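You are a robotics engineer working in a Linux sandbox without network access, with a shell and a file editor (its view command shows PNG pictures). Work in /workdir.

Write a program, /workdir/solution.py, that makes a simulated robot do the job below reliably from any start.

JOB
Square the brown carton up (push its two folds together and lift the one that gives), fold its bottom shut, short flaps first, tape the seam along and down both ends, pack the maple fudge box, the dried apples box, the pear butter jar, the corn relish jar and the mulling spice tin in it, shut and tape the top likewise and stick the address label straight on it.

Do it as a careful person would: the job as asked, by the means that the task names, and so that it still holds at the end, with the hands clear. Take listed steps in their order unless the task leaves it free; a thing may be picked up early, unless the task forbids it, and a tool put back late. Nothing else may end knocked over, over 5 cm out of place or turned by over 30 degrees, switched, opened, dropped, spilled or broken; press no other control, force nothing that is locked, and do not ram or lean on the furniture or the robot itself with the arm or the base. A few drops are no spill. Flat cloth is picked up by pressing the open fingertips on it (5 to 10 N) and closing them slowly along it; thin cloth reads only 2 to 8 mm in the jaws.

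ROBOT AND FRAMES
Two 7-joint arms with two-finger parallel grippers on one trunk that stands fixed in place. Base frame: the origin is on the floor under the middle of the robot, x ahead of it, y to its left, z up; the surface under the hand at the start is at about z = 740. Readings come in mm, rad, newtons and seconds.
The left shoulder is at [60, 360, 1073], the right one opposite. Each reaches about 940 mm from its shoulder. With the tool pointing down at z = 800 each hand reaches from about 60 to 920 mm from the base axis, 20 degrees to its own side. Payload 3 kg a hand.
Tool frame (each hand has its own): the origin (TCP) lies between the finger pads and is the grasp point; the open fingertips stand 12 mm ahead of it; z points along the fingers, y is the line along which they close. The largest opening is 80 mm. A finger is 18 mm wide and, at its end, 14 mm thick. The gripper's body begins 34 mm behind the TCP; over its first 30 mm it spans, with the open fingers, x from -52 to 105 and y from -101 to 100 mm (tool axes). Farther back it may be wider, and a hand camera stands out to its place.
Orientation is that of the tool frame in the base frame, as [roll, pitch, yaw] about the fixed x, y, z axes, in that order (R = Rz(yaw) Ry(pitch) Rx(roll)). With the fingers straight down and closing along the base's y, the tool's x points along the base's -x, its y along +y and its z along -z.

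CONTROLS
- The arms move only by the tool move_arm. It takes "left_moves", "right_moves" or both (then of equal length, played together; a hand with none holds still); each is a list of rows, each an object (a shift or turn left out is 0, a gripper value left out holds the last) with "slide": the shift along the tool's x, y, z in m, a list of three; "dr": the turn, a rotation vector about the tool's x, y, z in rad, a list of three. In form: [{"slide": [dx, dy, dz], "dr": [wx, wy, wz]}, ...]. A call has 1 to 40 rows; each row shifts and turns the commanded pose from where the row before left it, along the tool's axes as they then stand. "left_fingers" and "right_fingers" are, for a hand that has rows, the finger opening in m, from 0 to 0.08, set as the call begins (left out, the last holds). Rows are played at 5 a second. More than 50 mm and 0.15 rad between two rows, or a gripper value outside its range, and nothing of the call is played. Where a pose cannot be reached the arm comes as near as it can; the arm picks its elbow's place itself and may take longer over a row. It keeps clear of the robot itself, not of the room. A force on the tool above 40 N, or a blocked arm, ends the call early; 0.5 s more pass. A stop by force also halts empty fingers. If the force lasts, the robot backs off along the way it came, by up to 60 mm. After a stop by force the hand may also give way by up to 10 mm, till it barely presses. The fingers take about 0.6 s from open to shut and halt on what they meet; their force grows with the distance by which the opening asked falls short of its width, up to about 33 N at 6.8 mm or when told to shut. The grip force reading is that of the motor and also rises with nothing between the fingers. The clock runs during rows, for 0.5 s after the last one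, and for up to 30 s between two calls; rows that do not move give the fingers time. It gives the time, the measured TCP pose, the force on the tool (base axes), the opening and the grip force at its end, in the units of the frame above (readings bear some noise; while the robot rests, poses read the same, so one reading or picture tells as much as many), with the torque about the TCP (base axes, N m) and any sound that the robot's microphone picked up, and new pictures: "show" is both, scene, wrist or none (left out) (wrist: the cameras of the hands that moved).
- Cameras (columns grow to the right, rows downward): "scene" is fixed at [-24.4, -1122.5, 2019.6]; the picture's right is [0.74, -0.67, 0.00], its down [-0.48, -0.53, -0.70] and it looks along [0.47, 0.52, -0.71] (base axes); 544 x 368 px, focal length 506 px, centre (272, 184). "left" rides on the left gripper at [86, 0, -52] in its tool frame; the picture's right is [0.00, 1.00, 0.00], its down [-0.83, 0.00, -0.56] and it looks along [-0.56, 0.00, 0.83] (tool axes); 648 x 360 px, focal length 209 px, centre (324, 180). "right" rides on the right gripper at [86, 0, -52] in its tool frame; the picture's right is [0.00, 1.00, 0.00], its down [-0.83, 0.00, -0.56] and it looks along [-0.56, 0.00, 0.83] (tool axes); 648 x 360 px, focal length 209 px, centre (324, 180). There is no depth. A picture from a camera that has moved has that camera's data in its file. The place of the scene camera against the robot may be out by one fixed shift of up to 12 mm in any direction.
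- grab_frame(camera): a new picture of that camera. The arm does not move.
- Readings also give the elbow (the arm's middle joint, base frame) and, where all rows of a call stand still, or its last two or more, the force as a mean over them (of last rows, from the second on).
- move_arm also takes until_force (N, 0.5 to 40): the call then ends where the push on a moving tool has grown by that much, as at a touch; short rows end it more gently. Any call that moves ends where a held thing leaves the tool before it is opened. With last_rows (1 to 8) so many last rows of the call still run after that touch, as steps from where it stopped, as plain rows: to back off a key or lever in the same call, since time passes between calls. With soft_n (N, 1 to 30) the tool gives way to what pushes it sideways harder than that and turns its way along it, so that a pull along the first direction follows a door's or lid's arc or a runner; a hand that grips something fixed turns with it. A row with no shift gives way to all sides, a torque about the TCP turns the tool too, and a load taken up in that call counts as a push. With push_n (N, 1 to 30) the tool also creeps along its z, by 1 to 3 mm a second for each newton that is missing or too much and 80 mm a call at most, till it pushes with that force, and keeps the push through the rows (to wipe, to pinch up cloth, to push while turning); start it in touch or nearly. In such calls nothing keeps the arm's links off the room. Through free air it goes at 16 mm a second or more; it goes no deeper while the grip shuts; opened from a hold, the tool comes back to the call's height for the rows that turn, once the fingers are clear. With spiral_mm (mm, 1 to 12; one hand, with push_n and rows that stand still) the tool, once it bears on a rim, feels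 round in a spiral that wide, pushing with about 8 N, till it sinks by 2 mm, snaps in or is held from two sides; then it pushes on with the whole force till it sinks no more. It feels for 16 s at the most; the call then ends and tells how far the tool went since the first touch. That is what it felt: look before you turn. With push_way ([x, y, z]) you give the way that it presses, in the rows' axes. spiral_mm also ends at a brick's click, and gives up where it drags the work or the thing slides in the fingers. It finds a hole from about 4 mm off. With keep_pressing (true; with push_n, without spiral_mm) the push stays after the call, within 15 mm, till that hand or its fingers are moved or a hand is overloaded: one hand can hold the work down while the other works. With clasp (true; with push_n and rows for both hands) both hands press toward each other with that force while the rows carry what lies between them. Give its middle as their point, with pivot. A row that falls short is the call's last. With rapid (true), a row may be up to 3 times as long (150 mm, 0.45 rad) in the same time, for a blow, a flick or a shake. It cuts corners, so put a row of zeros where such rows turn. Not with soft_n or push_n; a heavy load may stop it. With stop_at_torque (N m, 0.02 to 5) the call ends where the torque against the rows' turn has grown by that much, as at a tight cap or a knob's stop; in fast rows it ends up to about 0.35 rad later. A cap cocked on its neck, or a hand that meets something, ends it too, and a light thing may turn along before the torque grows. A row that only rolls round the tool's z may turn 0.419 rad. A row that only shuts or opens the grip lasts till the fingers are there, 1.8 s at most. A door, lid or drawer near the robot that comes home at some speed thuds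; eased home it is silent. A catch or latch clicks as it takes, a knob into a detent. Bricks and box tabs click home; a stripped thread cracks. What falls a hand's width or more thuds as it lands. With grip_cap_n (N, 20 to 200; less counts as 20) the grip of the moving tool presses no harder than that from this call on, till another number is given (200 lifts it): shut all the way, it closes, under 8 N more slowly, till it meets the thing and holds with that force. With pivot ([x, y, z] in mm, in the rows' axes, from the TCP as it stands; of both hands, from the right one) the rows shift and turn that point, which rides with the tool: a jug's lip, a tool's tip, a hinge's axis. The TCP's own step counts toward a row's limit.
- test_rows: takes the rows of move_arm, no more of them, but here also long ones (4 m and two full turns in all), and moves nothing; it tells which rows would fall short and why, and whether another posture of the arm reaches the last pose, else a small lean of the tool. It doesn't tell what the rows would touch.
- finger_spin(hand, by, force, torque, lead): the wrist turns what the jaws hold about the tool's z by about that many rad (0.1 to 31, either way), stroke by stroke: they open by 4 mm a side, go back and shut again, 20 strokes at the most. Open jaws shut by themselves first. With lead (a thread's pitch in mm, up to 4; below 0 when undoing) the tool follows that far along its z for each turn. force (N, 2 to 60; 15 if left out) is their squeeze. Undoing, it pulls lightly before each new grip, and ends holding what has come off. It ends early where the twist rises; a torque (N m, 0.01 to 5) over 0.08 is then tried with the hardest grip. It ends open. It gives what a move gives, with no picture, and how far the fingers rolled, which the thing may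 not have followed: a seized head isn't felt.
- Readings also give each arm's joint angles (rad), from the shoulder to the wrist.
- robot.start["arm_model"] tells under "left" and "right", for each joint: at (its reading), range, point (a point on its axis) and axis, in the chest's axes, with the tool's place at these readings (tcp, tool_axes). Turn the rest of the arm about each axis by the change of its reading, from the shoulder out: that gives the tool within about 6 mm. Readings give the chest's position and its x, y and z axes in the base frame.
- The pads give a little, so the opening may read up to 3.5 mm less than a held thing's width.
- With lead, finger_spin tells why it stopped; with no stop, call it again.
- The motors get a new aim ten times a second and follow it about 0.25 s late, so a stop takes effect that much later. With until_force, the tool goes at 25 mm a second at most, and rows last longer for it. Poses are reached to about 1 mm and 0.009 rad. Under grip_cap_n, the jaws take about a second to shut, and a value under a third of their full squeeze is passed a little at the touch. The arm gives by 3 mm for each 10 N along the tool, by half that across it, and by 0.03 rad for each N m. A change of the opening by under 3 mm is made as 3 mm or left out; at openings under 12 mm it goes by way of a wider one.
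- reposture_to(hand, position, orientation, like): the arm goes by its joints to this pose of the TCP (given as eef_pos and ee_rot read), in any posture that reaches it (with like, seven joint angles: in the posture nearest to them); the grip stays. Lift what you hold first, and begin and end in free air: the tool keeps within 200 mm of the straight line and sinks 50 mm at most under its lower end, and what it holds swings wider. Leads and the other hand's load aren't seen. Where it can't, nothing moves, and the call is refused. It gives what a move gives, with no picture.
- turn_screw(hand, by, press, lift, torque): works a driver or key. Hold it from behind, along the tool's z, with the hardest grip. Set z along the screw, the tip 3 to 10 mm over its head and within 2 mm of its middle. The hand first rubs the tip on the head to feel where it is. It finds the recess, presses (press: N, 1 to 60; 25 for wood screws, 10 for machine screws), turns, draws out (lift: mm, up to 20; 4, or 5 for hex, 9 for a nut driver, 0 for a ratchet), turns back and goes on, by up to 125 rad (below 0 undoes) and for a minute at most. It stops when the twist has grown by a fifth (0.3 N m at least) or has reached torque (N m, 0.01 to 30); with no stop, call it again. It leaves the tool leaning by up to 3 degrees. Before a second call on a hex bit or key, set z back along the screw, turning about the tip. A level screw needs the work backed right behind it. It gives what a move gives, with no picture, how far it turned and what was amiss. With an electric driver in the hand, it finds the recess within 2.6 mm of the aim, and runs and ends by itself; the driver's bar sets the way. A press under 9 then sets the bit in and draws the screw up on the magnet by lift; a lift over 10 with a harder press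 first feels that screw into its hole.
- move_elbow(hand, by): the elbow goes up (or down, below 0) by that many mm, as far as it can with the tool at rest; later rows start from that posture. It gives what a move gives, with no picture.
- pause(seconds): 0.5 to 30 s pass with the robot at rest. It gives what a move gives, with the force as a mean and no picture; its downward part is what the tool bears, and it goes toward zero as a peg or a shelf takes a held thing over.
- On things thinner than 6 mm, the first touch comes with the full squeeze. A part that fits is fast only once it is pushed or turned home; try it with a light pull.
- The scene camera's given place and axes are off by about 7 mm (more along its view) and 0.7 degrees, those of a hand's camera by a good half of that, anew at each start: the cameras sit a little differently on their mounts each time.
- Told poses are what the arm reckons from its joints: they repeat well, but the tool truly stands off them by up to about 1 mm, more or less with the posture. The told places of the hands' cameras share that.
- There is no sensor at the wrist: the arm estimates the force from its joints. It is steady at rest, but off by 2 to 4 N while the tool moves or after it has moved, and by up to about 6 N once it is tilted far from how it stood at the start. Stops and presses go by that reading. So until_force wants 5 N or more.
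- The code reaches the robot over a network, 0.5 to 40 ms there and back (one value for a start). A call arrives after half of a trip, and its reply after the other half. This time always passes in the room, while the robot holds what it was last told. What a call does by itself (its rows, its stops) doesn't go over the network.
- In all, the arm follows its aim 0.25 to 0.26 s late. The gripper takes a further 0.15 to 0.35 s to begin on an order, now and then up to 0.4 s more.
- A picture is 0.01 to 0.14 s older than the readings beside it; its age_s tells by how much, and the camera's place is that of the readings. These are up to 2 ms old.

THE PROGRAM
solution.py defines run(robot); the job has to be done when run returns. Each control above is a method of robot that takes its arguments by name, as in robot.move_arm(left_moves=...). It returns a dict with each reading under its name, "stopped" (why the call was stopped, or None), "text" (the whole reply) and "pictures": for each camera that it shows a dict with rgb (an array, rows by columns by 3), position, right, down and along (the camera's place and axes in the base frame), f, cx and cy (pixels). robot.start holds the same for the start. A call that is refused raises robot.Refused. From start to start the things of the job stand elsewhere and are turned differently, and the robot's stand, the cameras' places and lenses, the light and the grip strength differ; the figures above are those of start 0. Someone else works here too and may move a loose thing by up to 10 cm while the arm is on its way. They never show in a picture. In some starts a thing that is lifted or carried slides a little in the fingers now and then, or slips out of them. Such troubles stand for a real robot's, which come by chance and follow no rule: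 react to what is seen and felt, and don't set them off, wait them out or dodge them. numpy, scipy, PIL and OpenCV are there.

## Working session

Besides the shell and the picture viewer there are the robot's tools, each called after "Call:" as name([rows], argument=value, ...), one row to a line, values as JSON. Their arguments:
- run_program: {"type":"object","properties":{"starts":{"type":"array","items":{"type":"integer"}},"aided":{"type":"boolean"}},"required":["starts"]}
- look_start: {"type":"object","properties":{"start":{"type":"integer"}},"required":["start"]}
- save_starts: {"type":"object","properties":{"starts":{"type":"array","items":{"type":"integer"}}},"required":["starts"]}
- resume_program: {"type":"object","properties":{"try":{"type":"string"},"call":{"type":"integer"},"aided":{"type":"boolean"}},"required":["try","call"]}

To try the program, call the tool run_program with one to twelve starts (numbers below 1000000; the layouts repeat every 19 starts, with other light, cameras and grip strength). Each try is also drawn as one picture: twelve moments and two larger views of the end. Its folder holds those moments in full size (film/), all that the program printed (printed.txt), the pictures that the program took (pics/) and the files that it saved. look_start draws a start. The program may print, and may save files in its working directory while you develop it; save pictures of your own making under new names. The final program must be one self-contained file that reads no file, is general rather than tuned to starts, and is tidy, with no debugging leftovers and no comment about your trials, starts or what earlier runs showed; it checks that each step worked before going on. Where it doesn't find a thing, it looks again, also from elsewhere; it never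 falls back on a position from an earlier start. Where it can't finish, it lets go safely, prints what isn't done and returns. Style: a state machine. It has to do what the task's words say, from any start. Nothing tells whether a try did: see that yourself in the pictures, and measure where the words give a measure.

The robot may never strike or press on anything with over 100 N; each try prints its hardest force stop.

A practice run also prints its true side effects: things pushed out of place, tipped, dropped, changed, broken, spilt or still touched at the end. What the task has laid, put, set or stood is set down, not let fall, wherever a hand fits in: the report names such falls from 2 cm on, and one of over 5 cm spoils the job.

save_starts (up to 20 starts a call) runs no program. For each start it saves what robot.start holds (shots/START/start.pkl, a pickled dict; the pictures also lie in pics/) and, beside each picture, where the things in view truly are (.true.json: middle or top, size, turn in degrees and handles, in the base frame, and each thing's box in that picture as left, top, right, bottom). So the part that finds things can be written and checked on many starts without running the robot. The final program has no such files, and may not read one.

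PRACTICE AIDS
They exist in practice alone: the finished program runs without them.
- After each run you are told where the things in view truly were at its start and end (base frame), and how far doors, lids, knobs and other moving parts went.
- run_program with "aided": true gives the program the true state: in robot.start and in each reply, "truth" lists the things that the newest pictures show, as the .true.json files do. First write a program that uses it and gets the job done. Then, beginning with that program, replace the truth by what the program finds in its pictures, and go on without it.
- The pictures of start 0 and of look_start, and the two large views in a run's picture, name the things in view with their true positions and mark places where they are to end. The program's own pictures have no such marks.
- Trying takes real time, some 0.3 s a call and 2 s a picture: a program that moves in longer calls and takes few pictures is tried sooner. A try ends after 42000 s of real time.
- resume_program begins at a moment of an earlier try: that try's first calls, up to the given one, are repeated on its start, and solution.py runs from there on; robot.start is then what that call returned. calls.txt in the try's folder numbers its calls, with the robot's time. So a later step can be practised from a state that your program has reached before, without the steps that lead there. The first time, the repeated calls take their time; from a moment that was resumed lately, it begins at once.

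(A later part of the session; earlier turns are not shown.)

View /workdir/v/a.png

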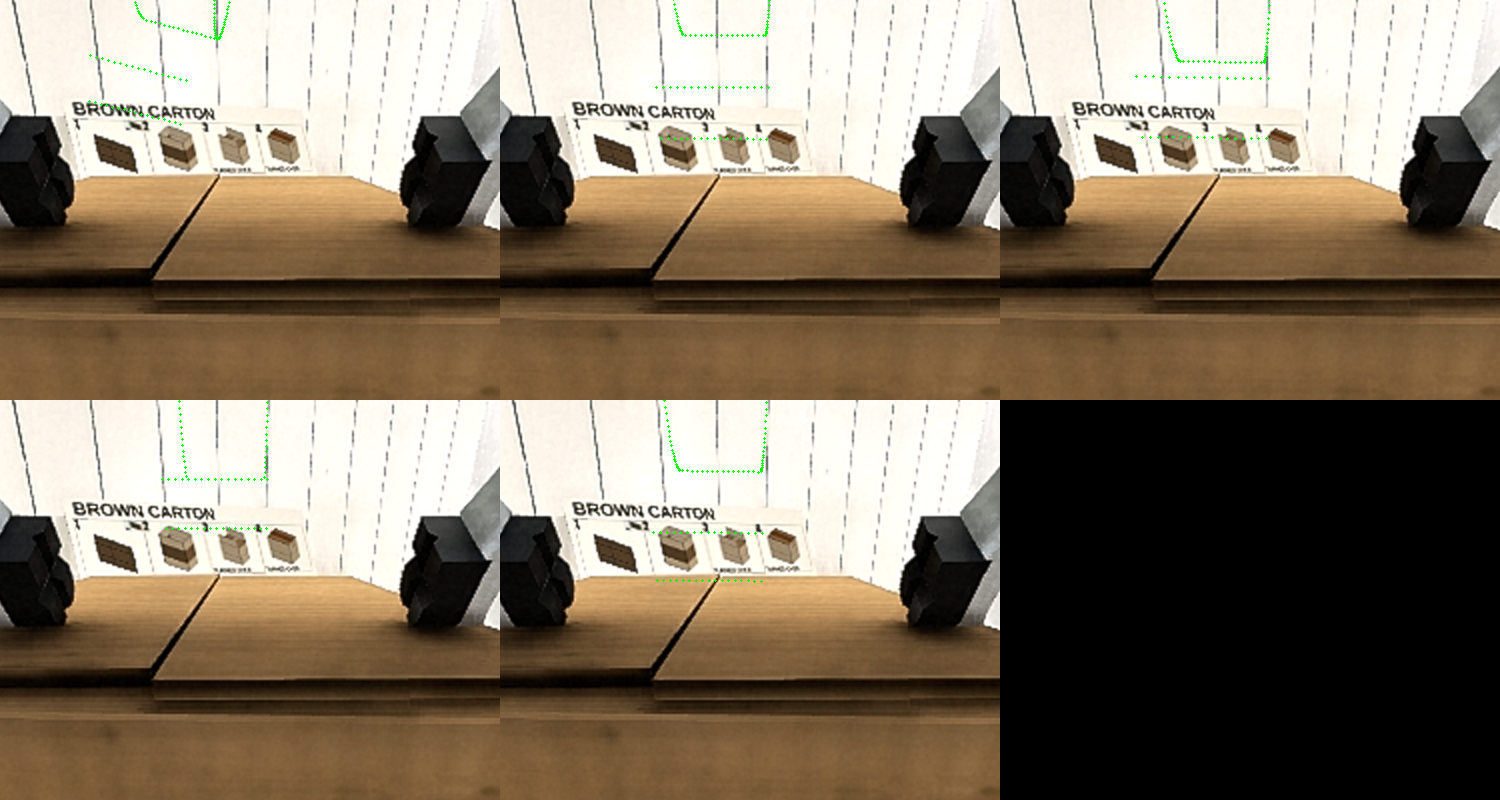

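```bash
cd /workdir && wc -l src/*.py && cat src/50_plan.py
```

```text
   161 src/10_geom.py
   322 src/30_vision.py
   312 src/40_things.py
   176 src/45_body.py
   216 src/50_plan.py
   452 src/60_skills.py
   575 src/70_job.py
   111 src/dbg.py
  2325 total


# ---------------------------------------------------------------- planning

FIRST_YAW, WORK_YAW = 125.0, 163.0
OVERHANG = 34.0
PACK_DEPTH = 10.0
SPARE_OPENING = 15.0


def flat_solids(frame):
    return [block((-106, -131, 0), (256, 131, 14), frame)]


def flat_room(frame):
    """The room that the lying carton and the fingers at its folds take."""
    return [block((-108, -132, 0), (258, 132, 160), frame), block((-135, -50, 0), (290, 50, 60), frame),
            block((-190, -105, 50), (-108, 105, 160), frame), block((-245, -18, 15), (-108, 18, 160), frame)]


def work_room(frame):
    """The room that the standing carton, its open flaps, the clasping hands and the gun take."""
    return [drum(0, 0, 136, 0, 270, frame), block((-104, -156, 45), (104, 156, 135), frame),
            block((-103, -195, 76), (103, 195, 200), frame), block((-18, -225, 0), (18, 225, 80), frame),
            block((-205, -32, 45), (-100, 32, 200), frame)]


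def open_carton(frame):
    """The carton as it stands while it is packed."""
    carton = Carton(frame, 90)
    carton.upper, carton.lower = [-78, 0, -78, 0], SHUT
    return carton.solids(frame)


def choose_site(room, feeder, xs, ys, yaw):
    """The site nearest to the first x and y whose room is clear of the feeder."""
    sites = [level(x, y, TABLE, yaw) for x in xs for y in ys]
    return min(sites, key=lambda site: abs(site.p[0] - xs[0]) + abs(site.p[1] - ys[0])
               - 8 * clearance(room(site), feeder, 12.0))


def drag_path(start, goal, obstacles):
    """Frames that take the flat carton to its site, as clear of other things as can be."""
    def path_by(shares):
        shift = (goal.p - start.p) * (*shares[:2], 0)
        return [start, level(*(start.p + shift), start.yaw + shares[2] * wrap(goal.yaw - start.yaw)), goal]

    def cost(path):
        frames = [a.toward(b, t) for a, b in zip(path, path[1:]) for t in (0.1, 0.3, 0.5, 0.7, 1)]
        gaps = [clearance(flat_solids(frame), obstacles, 25.0) for frame in frames]
        return sum((25 - gap) ** 2 for gap in gaps) + sum(a.gap(b)[0] for a, b in zip(path, path[1:]))

    return min((path_by(shares) for shares in itertools.product((0.5, 0, 1), repeat=3)), key=cost)[1:]


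Grasp = collections.namedtuple("Grasp", "yaw pitch roll depth")


def grasp_pose(good, frame, grasp):
    """The tool pose that takes a good standing at a frame, the fingers some depth down its sides."""
    R = turn(heading(grasp.yaw), grasp.roll) @ down(grasp.yaw, grasp.pitch)
    return tips_at(frame.at(0, 0, good.shape.height - grasp.depth / 2), R, inset=grasp.depth / 2)


def grasp_room(good, pose, obstacles):
    """The clearance of the open hand as it comes down to a grasp."""
    opening = good.shape.width + SPARE_OPENING
    return min(clearance(hand_solids(opening, pose.moved(EZ * up)), obstacles, 12.0) for up in (0, 35))


def find_grasp(body, hand, good, frame, obstacles, facing, pitches, rolls, depths):
    """The plainest grasp of a good that is clear of the obstacles and in reach, or None."""
    def awkwardness(grasp):
        return abs(wrap(grasp.yaw - facing)) / 8 + abs(grasp.pitch) + 2 * abs(grasp.roll) - 2 * grasp.depth

    yaws = facing + np.arange(0, 360, 15) if good.shape.kind == "drum" else (frame.yaw, frame.yaw + 180)
    options = sorted(itertools.starmap(Grasp, itertools.product(yaws, pitches, rolls, depths)), key=awkwardness)
    best, most = None, 1.5
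    for grasp in options:
        pose = grasp_pose(good, frame, grasp)
        room = grasp_room(good, pose, obstacles)
        if room > most and body.reaches(hand, pose) and body.reaches(hand, pose.moved(EZ * 90)):
            best, most = grasp, room + 1
            if room > 5:
                break
    return best


def carry_height(good, start, goal, obstacles):
    """The least lift with which a hand takes a good from one tool pose to another."""
    for lift in (25.0, 62.0, 90.0):
        poses = [start.toward(goal, share).moved(EZ * lift) for share in np.linspace(0, 1, 12)]
        load = [drum(*pose.p[:2], good.shape.length * 0.6, TABLE + lift - 4, pose.p[2]) for pose in poses]
        hands = [part for pose in poses for part in hand_solids(good.shape.width, pose)]
        if clearance(load + hands, obstacles, 6.0) > 5:
            return lift
    return 200.0


# Where each good goes in the carton, in the order of packing: x, y and the pitch of the hand.
# The boxes fill one row; the round things come down beside them.
SLOTS = {"maple fudge box": (-56, 24, 14), "dried apples box": (59, 23, 12),
         "pear butter jar": (-62, -25, 14), "corn relish jar": (62, -25, 14),
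         "mulling spice tin": (-1, -21, -10)}


class Layout:
    """What stands where on the table, and where the work is done."""

    def __init__(self, body, edges, label, gun, flat, goods):
        self.body = body
        self.front, self.left = edges
        self.label, self.flat = label, flat
        self.gun = self.gun_home = gun
        self.goods = sorted(goods, key=lambda good: list(SLOTS).index(good.name))
        feeder = feeder_solids(label)
        self.flat_site = choose_site(flat_room, feeder, self.front + 131 - OVERHANG - np.arange(0, 25, 8),
                                     np.arange(-125, -200, -10), -90)
        nearest = self.front + 76
        self.work_site = choose_site(work_room, feeder, np.arange(max(nearest, 636), nearest - 1, -5),
                                     np.arange(-70, -160, -5), WORK_YAW)
        self.kept_free = flat_room(self.flat_site) + work_room(self.work_site)

    def around(self, frame, reach):
        """The part of the table within reach of a frame."""
        x, y, _ = np.clip(frame.p, (self.front, -900, 0), (950, self.left, TABLE))
        return max(x - reach, self.front), min(x + reach, 950), max(y - reach, -900), min(y + reach, self.left)

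    def obstacles(self, but=None):
        """What stands on the table, the carton aside."""
        solids = feeder_solids(self.label) + gun_solids(self.gun)
        for good in self.goods:
            if good is not but and not good.packed:
                solids += good.solids()
        return solids

    def packing_grasp(self, good, carton):
        """How the left hand takes a good when its turn to be packed has come, or None."""
        later = self.goods[self.goods.index(good) + 1:]
        obstacles = feeder_solids(self.label) + carton
        obstacles += [other.solids()[0] for other in later if not other.packed]
        return find_grasp(self.body, LEFT, good, good.frame, obstacles, WORK_YAW + 90,
                          [SLOTS[good.name][2]], [0], [PACK_DEPTH])

    def is_ready(self, good):
        """Whether a good is out of the way and can be packed from where it stands."""
        return (clearance(good.solids(), self.kept_free) > 8
                and self.packing_grasp(good, open_carton(self.work_site)) is not None)

    def would_be_ready(self, goods, moved, spot):
        moved.frame, before = spot, moved.frame
        ready = all(self.is_ready(good) for good in goods)
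        moved.frame = before
        return ready

    def parking_grasp(self, hands, good, frame, obstacles):
        """The first of these hands that can take a good and its grasp, or None."""
        for hand in hands:
            grasp = find_grasp(self.body, hand, good, frame, obstacles, -40 if hand == LEFT else 30,
                               (0, 10, 20, 30, 40), (0, -12, 12), (22, 15))
            if grasp:
                return hand, grasp
        return None

    def free_spots(self, good, obstacles, near, yaw):
        """Places with room round them for a good and the fingers, the nearest to a point first."""
        spots = [level(x, y, TABLE, yaw) for x in np.arange(self.front + good.shape.width / 2 + 20, 860, 12)
                 for y in np.arange(self.left - good.shape.length / 2 - 12, -250, -12)]
        spots.sort(key=lambda spot: np.linalg.norm((spot.p - near) * (0.6, 1, 0)))
        for side in (26, 16):
            half = vec(good.shape.length / 2 + 10, good.shape.width / 2 + side, 0)
            for spot in spots:
                if clearance([block(-half, half + (0, 0, 80), spot)], obstacles, 1.0) > 0:
                    yield spot

    def parking_move(self, good, carton):
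        """How to carry a good to where it is ready, or to the left hand: (hand, grasp, spot), or None."""
        obstacles = self.obstacles(but=good) + carton
        hand, grasp = self.parking_grasp(HANDS, good, good.frame, obstacles) or (None, None)
        if hand is None:
            return None
        if hand == LEFT:
            spots = self.free_spots(good, obstacles, self.work_site.at(40, -330, 0), WORK_YAW + 90)
            spots = (spot for spot in spots if clearance(good.solids(spot), self.kept_free) > 12)
        else:
            spots = self.free_spots(good, obstacles, vec(self.front + 120, 0, TABLE), 0)
        ready = [good] + [other for other in self.goods if not other.packed and self.is_ready(other)]
        for spot in itertools.islice(spots, 200):
            pose = grasp_pose(good, spot, grasp._replace(yaw=spot.yaw, roll=0))
            if grasp_room(good, pose, obstacles) > 5 and self.body.reaches(hand, pose):
                if hand == LEFT and self.would_be_ready(ready, good, spot):
                    return hand, grasp, spot
                if hand == RIGHT and self.parking_grasp([LEFT], good, spot, obstacles):
                    return hand, grasp, spot
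        return None

    def sliding_move(self, good, carton):
        """How to draw a good out of a tight place by its top: (hand, tool pose, shift), or None."""
        obstacles = self.obstacles(but=good) + carton
        shifts = [heading(180 + side) * mm for mm in (55, 80, 105) for side in (0, 30, -30, 60, -60)]
        for shift in shifts:
            way = [good.solids(good.frame.moved(shift * share))[0] for share in (0.5, 1)]
            if good.frame.p[0] + shift[0] > self.front + 50 and clearance(way, obstacles) > 4:
                if self.parking_grasp(HANDS, good, good.frame.moved(shift), obstacles):
                    break
        else:
            return None
        end = good.frame.R[:, 0] * -np.sign(good.frame.R[0, 0]) * (good.shape.length - good.shape.width) * 0.7
        for pitch, share, hand, side in itertools.product((0, 10, 20), (0, 0.6, 1.15), HANDS, (0, 45, -45)):
            point = good.frame.at(0, 0, good.shape.height) + end * share
            yaw = yaw_of(point - self.body.chain[hand].points[1]) + side
            pose = tips_at(point, down(yaw, pitch), edge=9 if pitch else 0)
            fingers = [part for at in (pose, pose.moved(shift)) for part in hand_solids(0, at)]
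            if clearance(fingers, obstacles) > 2.5 and self.body.reaches(hand, pose.moved(-EZ * 4)):
                return hand, pose, shift
        return None
```

```bash
cd /workdir && cat src/60_skills.py
```

```text
# ---------------------------------------------------------------- skills

# Where the two hands look at the table from: x, y, z, yaw and tilt.
STATIONS = [((620, 150, 1010, 0, 0), (620, -380, 1010, 0, 0)),
            ((700, 130, 960, -80, -20), (700, -480, 960, -80, -20)),
            ((620, -20, 960, 60, 5), (700, -450, 960, 80, 5)),
            ((600, 270, 940, -25, 0), (670, -600, 950, 0, 0)),
            ((640, 140, 930, -10, 10), (700, -230, 950, 25, 10))]
# Where the gun is turned between lying and hanging, and how it is taken to be towed.
GUN_READY = level(600, -560, TABLE + 35, -10)
GUN_TOWS = [Pose((x, 0, 29.5), down(yaw, pitch))
            for x, yaw, pitch in ((20, 0, 0), (-30, 0, 25), (0, 180, 0), (0, 180, 25))]
# How hard the roller presses (N), and how far it gives (mm a newton) in the line of the gun and across it.
ROLLER_PUSH, END_GIVE, SIDE_GIVE = 8.5, 0.32, 0.9


def other_hand(hand):
    return RIGHT if hand == LEFT else LEFT


def within(a, b, mm, degrees):
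    distance, angle = a.gap(b)
    return distance <= mm and angle <= degrees


def require(condition, otherwise):
    if not condition:
        raise Trouble(otherwise)


class Skills:
    """What the robot knows of the table, and the moves that the steps of the job share."""

    def __init__(self, robot):
        self.body = Body(robot)
        self.eyes = Eyes(self.body)
        self.layout = self.carton = None
        self.opened = 2.0
        self.held = {}
        self.gun_grip, self.gun_stowed = None, True
        self.idle = np.zeros(3)

    @property
    def free_height(self):
        """A height of the TCP at which a hand passes over everything."""
        return TABLE + (self.carton.top + FLAP + 45 if self.carton else 140 + self.opened)

    def travel(self, poses, **options):
        self.body.travel(poses, self.free_height, **options)

    def stand_by(self, *hands):
        away = {hand: REST[hand] for hand in hands if not within(self.body.aim[hand], REST[hand], 15, 10)}
        if away:
            self.travel(away, fingers=dict.fromkeys(away, 80))
        for hand in away:
            self.body.rest(hand)

    def visit(self, station):
        """Takes both hands to a station and gives their shots."""
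        poses = {hand: Pose((x, y, max(z, self.free_height)), down(yaw, tilt))
                 for hand, (x, y, z, yaw, tilt) in zip(HANDS, station)}
        self.travel(poses, fingers=dict.fromkeys(HANDS, 80))
        return [self.eyes.shoot(hand) for hand in HANDS]

    # ---- after a mishap

    def let_go(self):
        """Puts back what the hands still hold and takes them clear of everything."""
        body = self.body
        body.settle(*HANDS)
        for hand, (good, _) in list(self.held.items()):
            if not self.holds(hand):
                del self.held[hand]
                self.note_fall(good, body.pose(hand).raised(TABLE).p)
        if self.gun_grip and body.width(RIGHT) < 15:
            self.layout.gun, self.gun_grip = level(*self.held_gun.at(100, 0, 0)[:2], TABLE, 0), None
        for hand in HANDS:
            if hand in self.held:
                self.put_back(hand)
            elif hand == RIGHT and self.gun_grip:
                self.return_gun()
            elif body.width(hand) < 8:
                body.grip(hand, 25)
            clear = body.aim[hand].ahead(-30)
            with contextlib.suppress(Trouble):
                body.go(hand, clear, clear.raised(max(clear.p[2], self.free_height + 60)), step=20)
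            body.rest(hand)

    def note_fall(self, good, point):
        """A good that has slipped out lies in the carton, or any way up near a point."""
        good.frame, good.fallen = level(*point, good.frame.yaw), True
        if self.carton and self.carton.lower == SHUT:
            x, y, _ = self.carton.frame.inv() @ point
            good.packed = abs(x) < HALF_LONG and abs(y) < HALF_WIDE - 10

    def look_round(self, stations):
        """Finds the carton and the goods anew."""
        views = [self.eyes.develop(shot) for station in stations for shot in self.visit(station)]
        if self.carton:
            self.see_carton(views)
            self.watch(dict.fromkeys(range(4), (-110, 93)))
        else:
            self.see_lying(views, np.arange(2, 100, 8), 110)
        for view in views:
            view.cover(self.carton_room())
        for good in self.layout.goods:
            if not good.packed and (good.fallen or not self.see_good(good, views, 20)):
                good.fallen = True
                require(self.see_good(good, views, 500), "the %s is not in sight" % good.name)

    # ---- the goods

    def carton_room(self):
        return self.carton.solids(self.carton.frame) if self.carton else flat_solids(self.layout.flat)

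    def see_good(self, good, views, reach):
        """Finds a good near where it last stood; tells whether it did."""
        area, taken = self.layout.around(good.frame, reach), self.layout.obstacles(but=good)
        shapes = [good.upright] + (good.upright.toppled() if good.fallen else [])
        _, frame, shape = max(((*find_good(views, shape, area, taken), shape) for shape in shapes),
                              key=lambda result: result[0])
        if frame:
            turned = 0 if shape.kind == "drum" else wrap(frame.yaw - good.frame.yaw, 180)
            good.shape, good.frame = shape, level(*frame.p, good.frame.yaw + turned)
        return frame is not None

    def come_over(self, hand, good, pose, opening):
        """Hovers over a good; gives the pose corrected for where it is, or None if it was moved."""
        planned, shape = good.frame, good.shape
        self.travel({hand: pose.raised(pose.p[2] + 50)}, fingers={hand: opening})
        require(self.see_good(good, self.eyes.look(hand), 110), "the %s is not where it was" % good.name)
        stayed = good.shape == shape and within(good.frame, planned, 7, 7)
        return good.frame @ planned.inv() @ pose if stayed else None

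    def take(self, hand, good, grasp):
        """Closes a hand on a good; tells whether it did."""
        pose = self.come_over(hand, good, grasp_pose(good, good.frame, grasp), good.shape.width + SPARE_OPENING)
        if pose is None:
            return False
        require(self.body.go(hand, pose.moved(EZ * 50), pose, step=10, until_force=12),
                "the fingers met something over the %s" % good.name)
        width = self.body.grip(hand, 0, grip_cap_n=20)
        if not -12 < width - good.shape.width < 4:
            self.body.grip(hand, good.shape.width + SPARE_OPENING)
            raise Trouble("the %s is not in the jaws" % good.name)
        self.held[hand] = good, pose
        return True

    def holds(self, hand):
        good, _ = self.held[hand]
        return self.body.width(hand) > good.shape.width - 12

    def load(self, hand):
        """The solids of the good that a hand carries."""
        good, taken_at = self.held[hand]
        return good.solids(self.body.pose(hand) @ taken_at.inv() @ good.frame)

    def release(self, hand, spare):
        good, _ = self.held[hand]
        require(self.holds(hand), "the %s has slipped out" % good.name)
        self.body.grip(hand, good.shape.width + spare, grip_cap_n=200)
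        del self.held[hand]

    def set_down(self, hand, pose):
        """Lowers the held good from above a pose till it stands, lets go and rises."""
        self.body.go(hand, pose.moved(EZ * 20), step=15)
        self.body.go(hand, pose.moved(-EZ * 2), step=3, until_force=7)
        self.release(hand, SPARE_OPENING)
        self.body.shift(hand, EZ * 65, step=15)

    def put_back(self, hand):
        _, taken_at = self.held[hand]
        self.travel({hand: taken_at.moved(EZ * 30)}, step=25)
        self.set_down(hand, taken_at)

    def park(self, good, hand, grasp, spot):
        if self.take(hand, good, grasp):
            start, goal = self.body.aim[hand], grasp_pose(good, spot, grasp._replace(yaw=spot.yaw, roll=0))
            lift = carry_height(good, start, goal, self.layout.obstacles(but=good) + self.carton_room())
            self.body.shift(hand, EZ * 25, step=8)
            self.body.travel({hand: goal.moved(EZ * lift)}, start.p[2] + lift, step=25)
            self.set_down(hand, goal)
            good.frame = spot
            require(self.see_good(good, self.eyes.look(hand), 50), "the %s is not where it was put" % good.name)

    def draw_out(self, good, hand, pose, shift):
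        pose = self.come_over(hand, good, pose, 0)
        if pose:
            self.body.go(hand, pose.moved(EZ * 35), pose.moved(EZ * 4), step=10, until_force=12)
            self.body.go(hand, pose.moved(-EZ * 3), pose.moved(shift - EZ * 3), step=4)
            self.body.shift(hand, EZ * 45, step=15)
            good.frame = good.frame.moved(shift / 2)
            require(self.see_good(good, self.eyes.look(hand), 80), "the %s is not where it was drawn" % good.name)

    def make_ready(self, goods):
        """Moves one of these goods toward a place from which it can be packed."""
        for plan, move in ((self.layout.parking_move, self.park), (self.layout.sliding_move, self.draw_out)):
            for good in goods:
                how = plan(good, self.carton_room())
                if how:
                    self.stand_by(other_hand(how[0]))
                    return move(good, *how)
        raise Trouble("there is no way to move the %s" % goods[0].name)

    # ---- the carton

    def see_lying(self, views, angles, reach=30):
        """Finds the lying carton and how far it stands open; tells whether it has stayed where it was."""
        before = self.layout.flat
        frame, opened, score = find_lying_carton(views, before, angles, reach)
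        require(score > 0.25, "the lying carton is not where it was")
        self.layout.flat, self.opened = frame, opened
        return within(frame, before, 8, 4)

    def see_carton(self, views, flaps=None, skews=(0,)):
        """Measures the standing carton; tells whether it has stayed where it was."""
        before, trial = self.carton.frame, copy.deepcopy(self.carton)
        require(trial.measure(views, 110, flaps or {}, skews) > 0.25, "the carton does not stand where it did")
        vars(self.carton).update(vars(trial))
        return within(self.carton.frame, before, 8, 4)

    def watch_pose(self, hand):
        """A pose from which a hand looks down at the carton over one of its corners."""
        carton, side = self.carton, 1 if hand == RIGHT else -1
        height = max(carton.top + 130, self.free_height - TABLE)
        return Pose(carton.frame.at(-130 * side, 120 * side, height), down(carton.frame.yaw - 131 + 90 * side))

    def beside(self):
        """A pose from which the right hand looks at the carton and leaves the room over it free."""
        carton = self.carton
        return Pose(carton.frame.at(-30, 270, self.free_height - TABLE), down(carton.inward(RIGHT_SIDE), 15))

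    def watch(self, flaps=None, skews=(0,)):
        """Measures the carton from two opposite corners, and gives the views."""
        self.travel({hand: self.watch_pose(hand) for hand in HANDS}, fingers=dict.fromkeys(HANDS, 80))
        views = self.eyes.look(*HANDS)
        self.see_carton(views, flaps, skews)
        return views

    def approach(self, hovers, fingers):
        """Brings hands to poses that go by the carton's place; tells whether it has stayed there."""
        self.travel(hovers, fingers=fingers)
        return self.see_carton(self.eyes.look(*HANDS))

    def on_flap(self, side, angle, radius, tilt, along=0.0, edge=None):
        """The pose with the fingertips on the outer face of an upper flap, were it at this angle."""
        if edge is None:
            edge = np.interp(angle + tilt - 90, (-8, 8), (-9, 9))
        return tips_at(self.carton.on_flap(side, angle, radius, along), down(self.carton.inward(side), tilt), edge)

    def on_top(self, side, x, y, height, tilt=0.0):
        """The pose with the fingertips over the shut top, the hand leaning toward a side."""
        return tips_at(self.carton.over(x, y, height), down(self.carton.inward(side), tilt), edge=9 if tilt else 0)

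    def carry_by_flap(self, side, goal):
        """Pinches an upright flap with the right hand and takes the carton to a goal."""
        carton, body = self.carton, self.body

        def pinch(radius):
            angle = carton.upper[side]
            return Pose(carton.on_flap(side, angle, radius, face=0), down(carton.inward(side) + 90))

        self.stand_by(LEFT)
        if self.approach({RIGHT: pinch(110)}, {RIGHT: 40}):
            require(body.go(RIGHT, pinch(110), pinch(60), step=10, until_force=10), "the fingers met the flap's edge")
            require(2 < body.grip(RIGHT, 0) < 6, "the flap is not in the jaws")
            start = body.aim[RIGHT]
            end = goal @ carton.frame.inv() @ start
            body.go(RIGHT, start.moved(EZ * 3), end.moved(EZ * 3), end, step=10, swing=4)
            carton.frame = goal
            body.grip(RIGHT, 40)
            body.shift(RIGHT, EZ * 60, step=20)
            self.watch()

    def draw_along(self, hand, goal):
        """Draws the carton to a goal with a hand that presses on its top."""
        self.body.go(hand, goal @ self.carton.frame.inv() @ self.body.aim[hand], step=8, swing=3)
        self.carton.frame = goal

    def see_label(self, views):
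        """Finds the label on its feeder; tells whether it has stayed where it was."""
        before = self.layout.label
        frame = find_label(views, self.layout.around(before @ Pose(EX * LABEL_LONG / 2), 110))
        require(frame, "the label is not on its feeder")
        self.layout.label = frame
        return within(frame, before, 8, 4)

    # ---- the tape gun

    @property
    def held_gun(self):
        return self.body.pose(RIGHT) @ self.gun_grip.inv()

    def hand_reaches(self, pose):
        return self.body.reaches(RIGHT, pose) and self.body.reaches(RIGHT, pose.raised(835))

    def see_gun(self, views):
        """Finds the gun near where it last lay; tells whether it has stayed there."""
        before = self.layout.gun
        frame, score = fit(gun_solids(), before, views, 110, 15)
        if score < 0.5:
            frame = find_gun(views, self.layout.around(before, 300))
        require(frame, "the tape gun is not where it was")
        self.layout.gun, stayed = frame, within(frame, before, 8, 4)
        if self.gun_stowed and not stayed:
            self.layout.gun_home = frame
        return stayed

    def look_at_gun(self):
        """Looks at the gun from above, with the hand no farther out than it easily reaches."""
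        shoulder = self.body.chain[RIGHT].points[1]
        way = (self.layout.gun.at(60, 0, 0) - shoulder) * (1, 1, 0)
        pose = Pose(shoulder + unit(way) * min(np.linalg.norm(way), 720), down(yaw_of(way), 10)).raised(930)
        self.body.travel({RIGHT: pose}, 835, fingers={RIGHT: 50})
        self.see_gun(self.eyes.look(RIGHT))

    def close_on_gun(self, grip, run_up=0.0):
        """Closes the right hand on the gun's handle; gives False if the gun was moved meanwhile."""
        body = self.body
        body.travel({RIGHT: (self.layout.gun @ grip).raised(835)}, 835, fingers={RIGHT: 50})
        if not self.see_gun(self.eyes.look(RIGHT)):
            return False
        pose, self.gun_stowed = self.layout.gun @ grip, False
        first, last = (pose.moved(self.layout.gun.R[:, 0] * run_up * share) for share in (-1, 0.7))
        require(body.go(RIGHT, first.raised(835), first.moved(EZ * 8), step=10, until_force=12),
                "the fingers met the tape gun")
        body.go(RIGHT, first.moved(EZ * 2), last.moved(EZ * 2), last, step=3, opening=32)
        require(abs(body.grip(RIGHT, 0, grip_cap_n=200) - 22) < 3, "the tape gun is not in the jaws")
        return True

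    def lift_gun(self):
        """Tells whether the right hand has lifted the gun."""
        if not self.close_on_gun(GUN_GRIP, run_up=8):
            return False
        self.gun_grip = GUN_GRIP
        self.body.shift(RIGHT, EZ * 22, step=5)
        return True

    def open_from_gun(self):
        self.body.grip(RIGHT, 50)
        self.body.go(RIGHT, self.body.aim[RIGHT].raised(835), step=20)

    def tow_gun(self, goal):
        """Takes the gun's handle with the fingertips and slides it over the table toward a goal."""
        start = self.layout.gun
        for share, grip in itertools.product((1, 0.5, 0.25), GUN_TOWS):
            end = start.toward(goal, share)
            if self.hand_reaches(start @ grip) and self.hand_reaches(end @ grip):
                if self.close_on_gun(grip):
                    self.body.go(RIGHT, end @ grip, step=8, swing=3)
                    self.layout.gun = end
                    self.open_from_gun()
                return
        raise Trouble("the tape gun lies out of reach")

    def gun_place(self):
        """The place nearest to the gun's own at which the hand can take it up or lay it down."""
        way = unit((self.body.chain[RIGHT].points[1] - self.layout.gun_home.p) * (1, 1, 0))
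        places = (self.layout.gun_home.moved(way * mm) for mm in range(0, 400, 8))
        return next((place for place in places if self.hand_reaches((place @ GUN_GRIP).moved(-way * 6))),
                    GUN_READY.raised(TABLE))

    def see_gun_hanging(self, views):
        """Finds how the gun has settled in the jaws: how far it droops and how far it has slid."""
        def settled(droop, slide):
            return GUN_GRIP.swung(GUN_GRIP.at(0, 0, -6), EY, -droop).moved(EX * slide)

        def score(how, spread):
            return edge_score(gun_solids()[2:], self.body.pose(RIGHT) @ settled(*how).inv(), views, 4.0, (), spread)[0]

        best = vec(4, 0)
        for spread, steps in ((2, (range(-12, 13), range(-9, 10, 3))), (0, (np.arange(-1, 1.1, 0.25), range(-3, 4)))):
            best = max((best + step for step in itertools.product(*steps)), key=lambda how: score(how, spread))
        self.gun_grip = settled(*best)
        return best, score(best, 0)

    def swing_gun(self, goal):
        """Turns the gun between lying and hanging, low over the table."""
        poses = [self.body.aim[RIGHT].toward(goal, share) for share in np.linspace(0.1, 1, 10)]
        lows = [min(part.corners[:, 2].min() for part in gun_solids(pose @ self.gun_grip.inv())) for pose in poses]
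        self.body.go(RIGHT, *(pose.moved(EZ * max(0, TABLE + 35 - low)) for pose, low in zip(poses, lows)),
                     step=24, swing=4)

    def return_gun(self):
        """Takes the gun off the carton and round its right side, and lays it down."""
        body, place = self.body, self.gun_place()
        if self.held_gun.R[2, 2] < 0.9:
            x, y, _ = self.carton.frame.inv() @ self.held_gun @ ROLLER
            seam, across, _ = self.carton.frame.R.T
            if y < 100:
                away = np.sign(x) * 35 if abs(x) > HALF_LONG + 8 else 0
                body.shift(RIGHT, seam * away + EZ * 12, step=6)
                clear = self.roller_pose(x + away, 30, 0)
                body.go(RIGHT, clear, clear.moved(across * 150), step=20, swing=4)
            self.swing_gun(GUN_READY @ self.gun_grip)
        pose = place @ self.gun_grip
        body.go(RIGHT, body.aim[RIGHT].raised(pose.p[2] + 35), pose.moved(EZ * 20), step=15, swing=4)
        body.settle(RIGHT)
        body.go(RIGHT, pose.moved(EZ * 10), pose, step=3, until_force=12)
        require(body.width(RIGHT) > 15, "the tape gun has slipped out")
        self.layout.gun, self.gun_grip = place, None
        self.open_from_gun()

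    def roller_pose(self, x, height, lean):
        """The pose that has the gun's roller at a point along the seam, the gun leaning forward."""
        seam = self.carton.frame.R[:, 0]
        s, c = sin_cos(lean)
        R = axes(np.cross(EZ, seam), -EZ * c - seam * s)
        return Pose(self.carton.over(x, 0, height) - R @ ROLLER, R) @ self.gun_grip

    def roll(self, *points, step=4.0, swing=3.0):
        """Moves the roller through points (x, height, lean); the gun turns about it."""
        roller = Pose(self.gun_grip.inv() @ ROLLER)
        keys = [self.body.aim[RIGHT] @ roller] + [self.roller_pose(*point) @ roller for point in points]
        poses = [a.toward(b, share) @ roller.inv() for a, b in zip(keys, keys[1:])
                 for share in np.linspace(0, 1, 2 + int(a.gap(b)[1] / 7))[1:]]
        self.body.go(RIGHT, *poses, step=step, swing=swing)

    def roller_push(self, way):
        """How hard the roller presses one way, given as (along the seam, up)."""
        return (self.carton.frame.R.T @ (self.idle - self.body.force(RIGHT)))[[0, 2]] @ way

    def bear_on(self, point, lean, way, give):
        """Advances the roller from free air to a surface, and gives how far along the way that is."""
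        point, way = vec(*point), vec(*way)
        self.body.settle(RIGHT)
        self.idle = self.body.force(RIGHT)
        for _ in range(12):
            self.roll((*point, lean), step=3)
            if self.roller_push(way) > 3:
                return (point @ way - give * self.roller_push(way)) * way.sum()
            point += way * 3
        raise Trouble("the roller does not meet the carton")

    def climb(self, x, heights, lean, push):
        """Raises the roller till it no longer presses along the seam; gives that height."""
        for height in heights:
            self.roll((x, height, lean))
            if self.roller_push((1, 0)) < push:
                return height
        raise Trouble("the roller does not get over the edge")

    def roll_pressing(self, points, way, surface):
        """Rolls through points (place, lean) on a surface that lies this way; gives where it was last felt."""
        way = vec(*way)
        for place, lean in points:
            self.roll((*np.where(way, surface + way * ROLLER_PUSH * END_GIVE, place), lean), step=5)
            require(self.roller_push(way[::-1] * (-1, 1)) < ROLLER_PUSH, "the roller is caught")
            surface += way.sum() * 0.8 * END_GIVE * (ROLLER_PUSH - self.roller_push(way))
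        return surface
```

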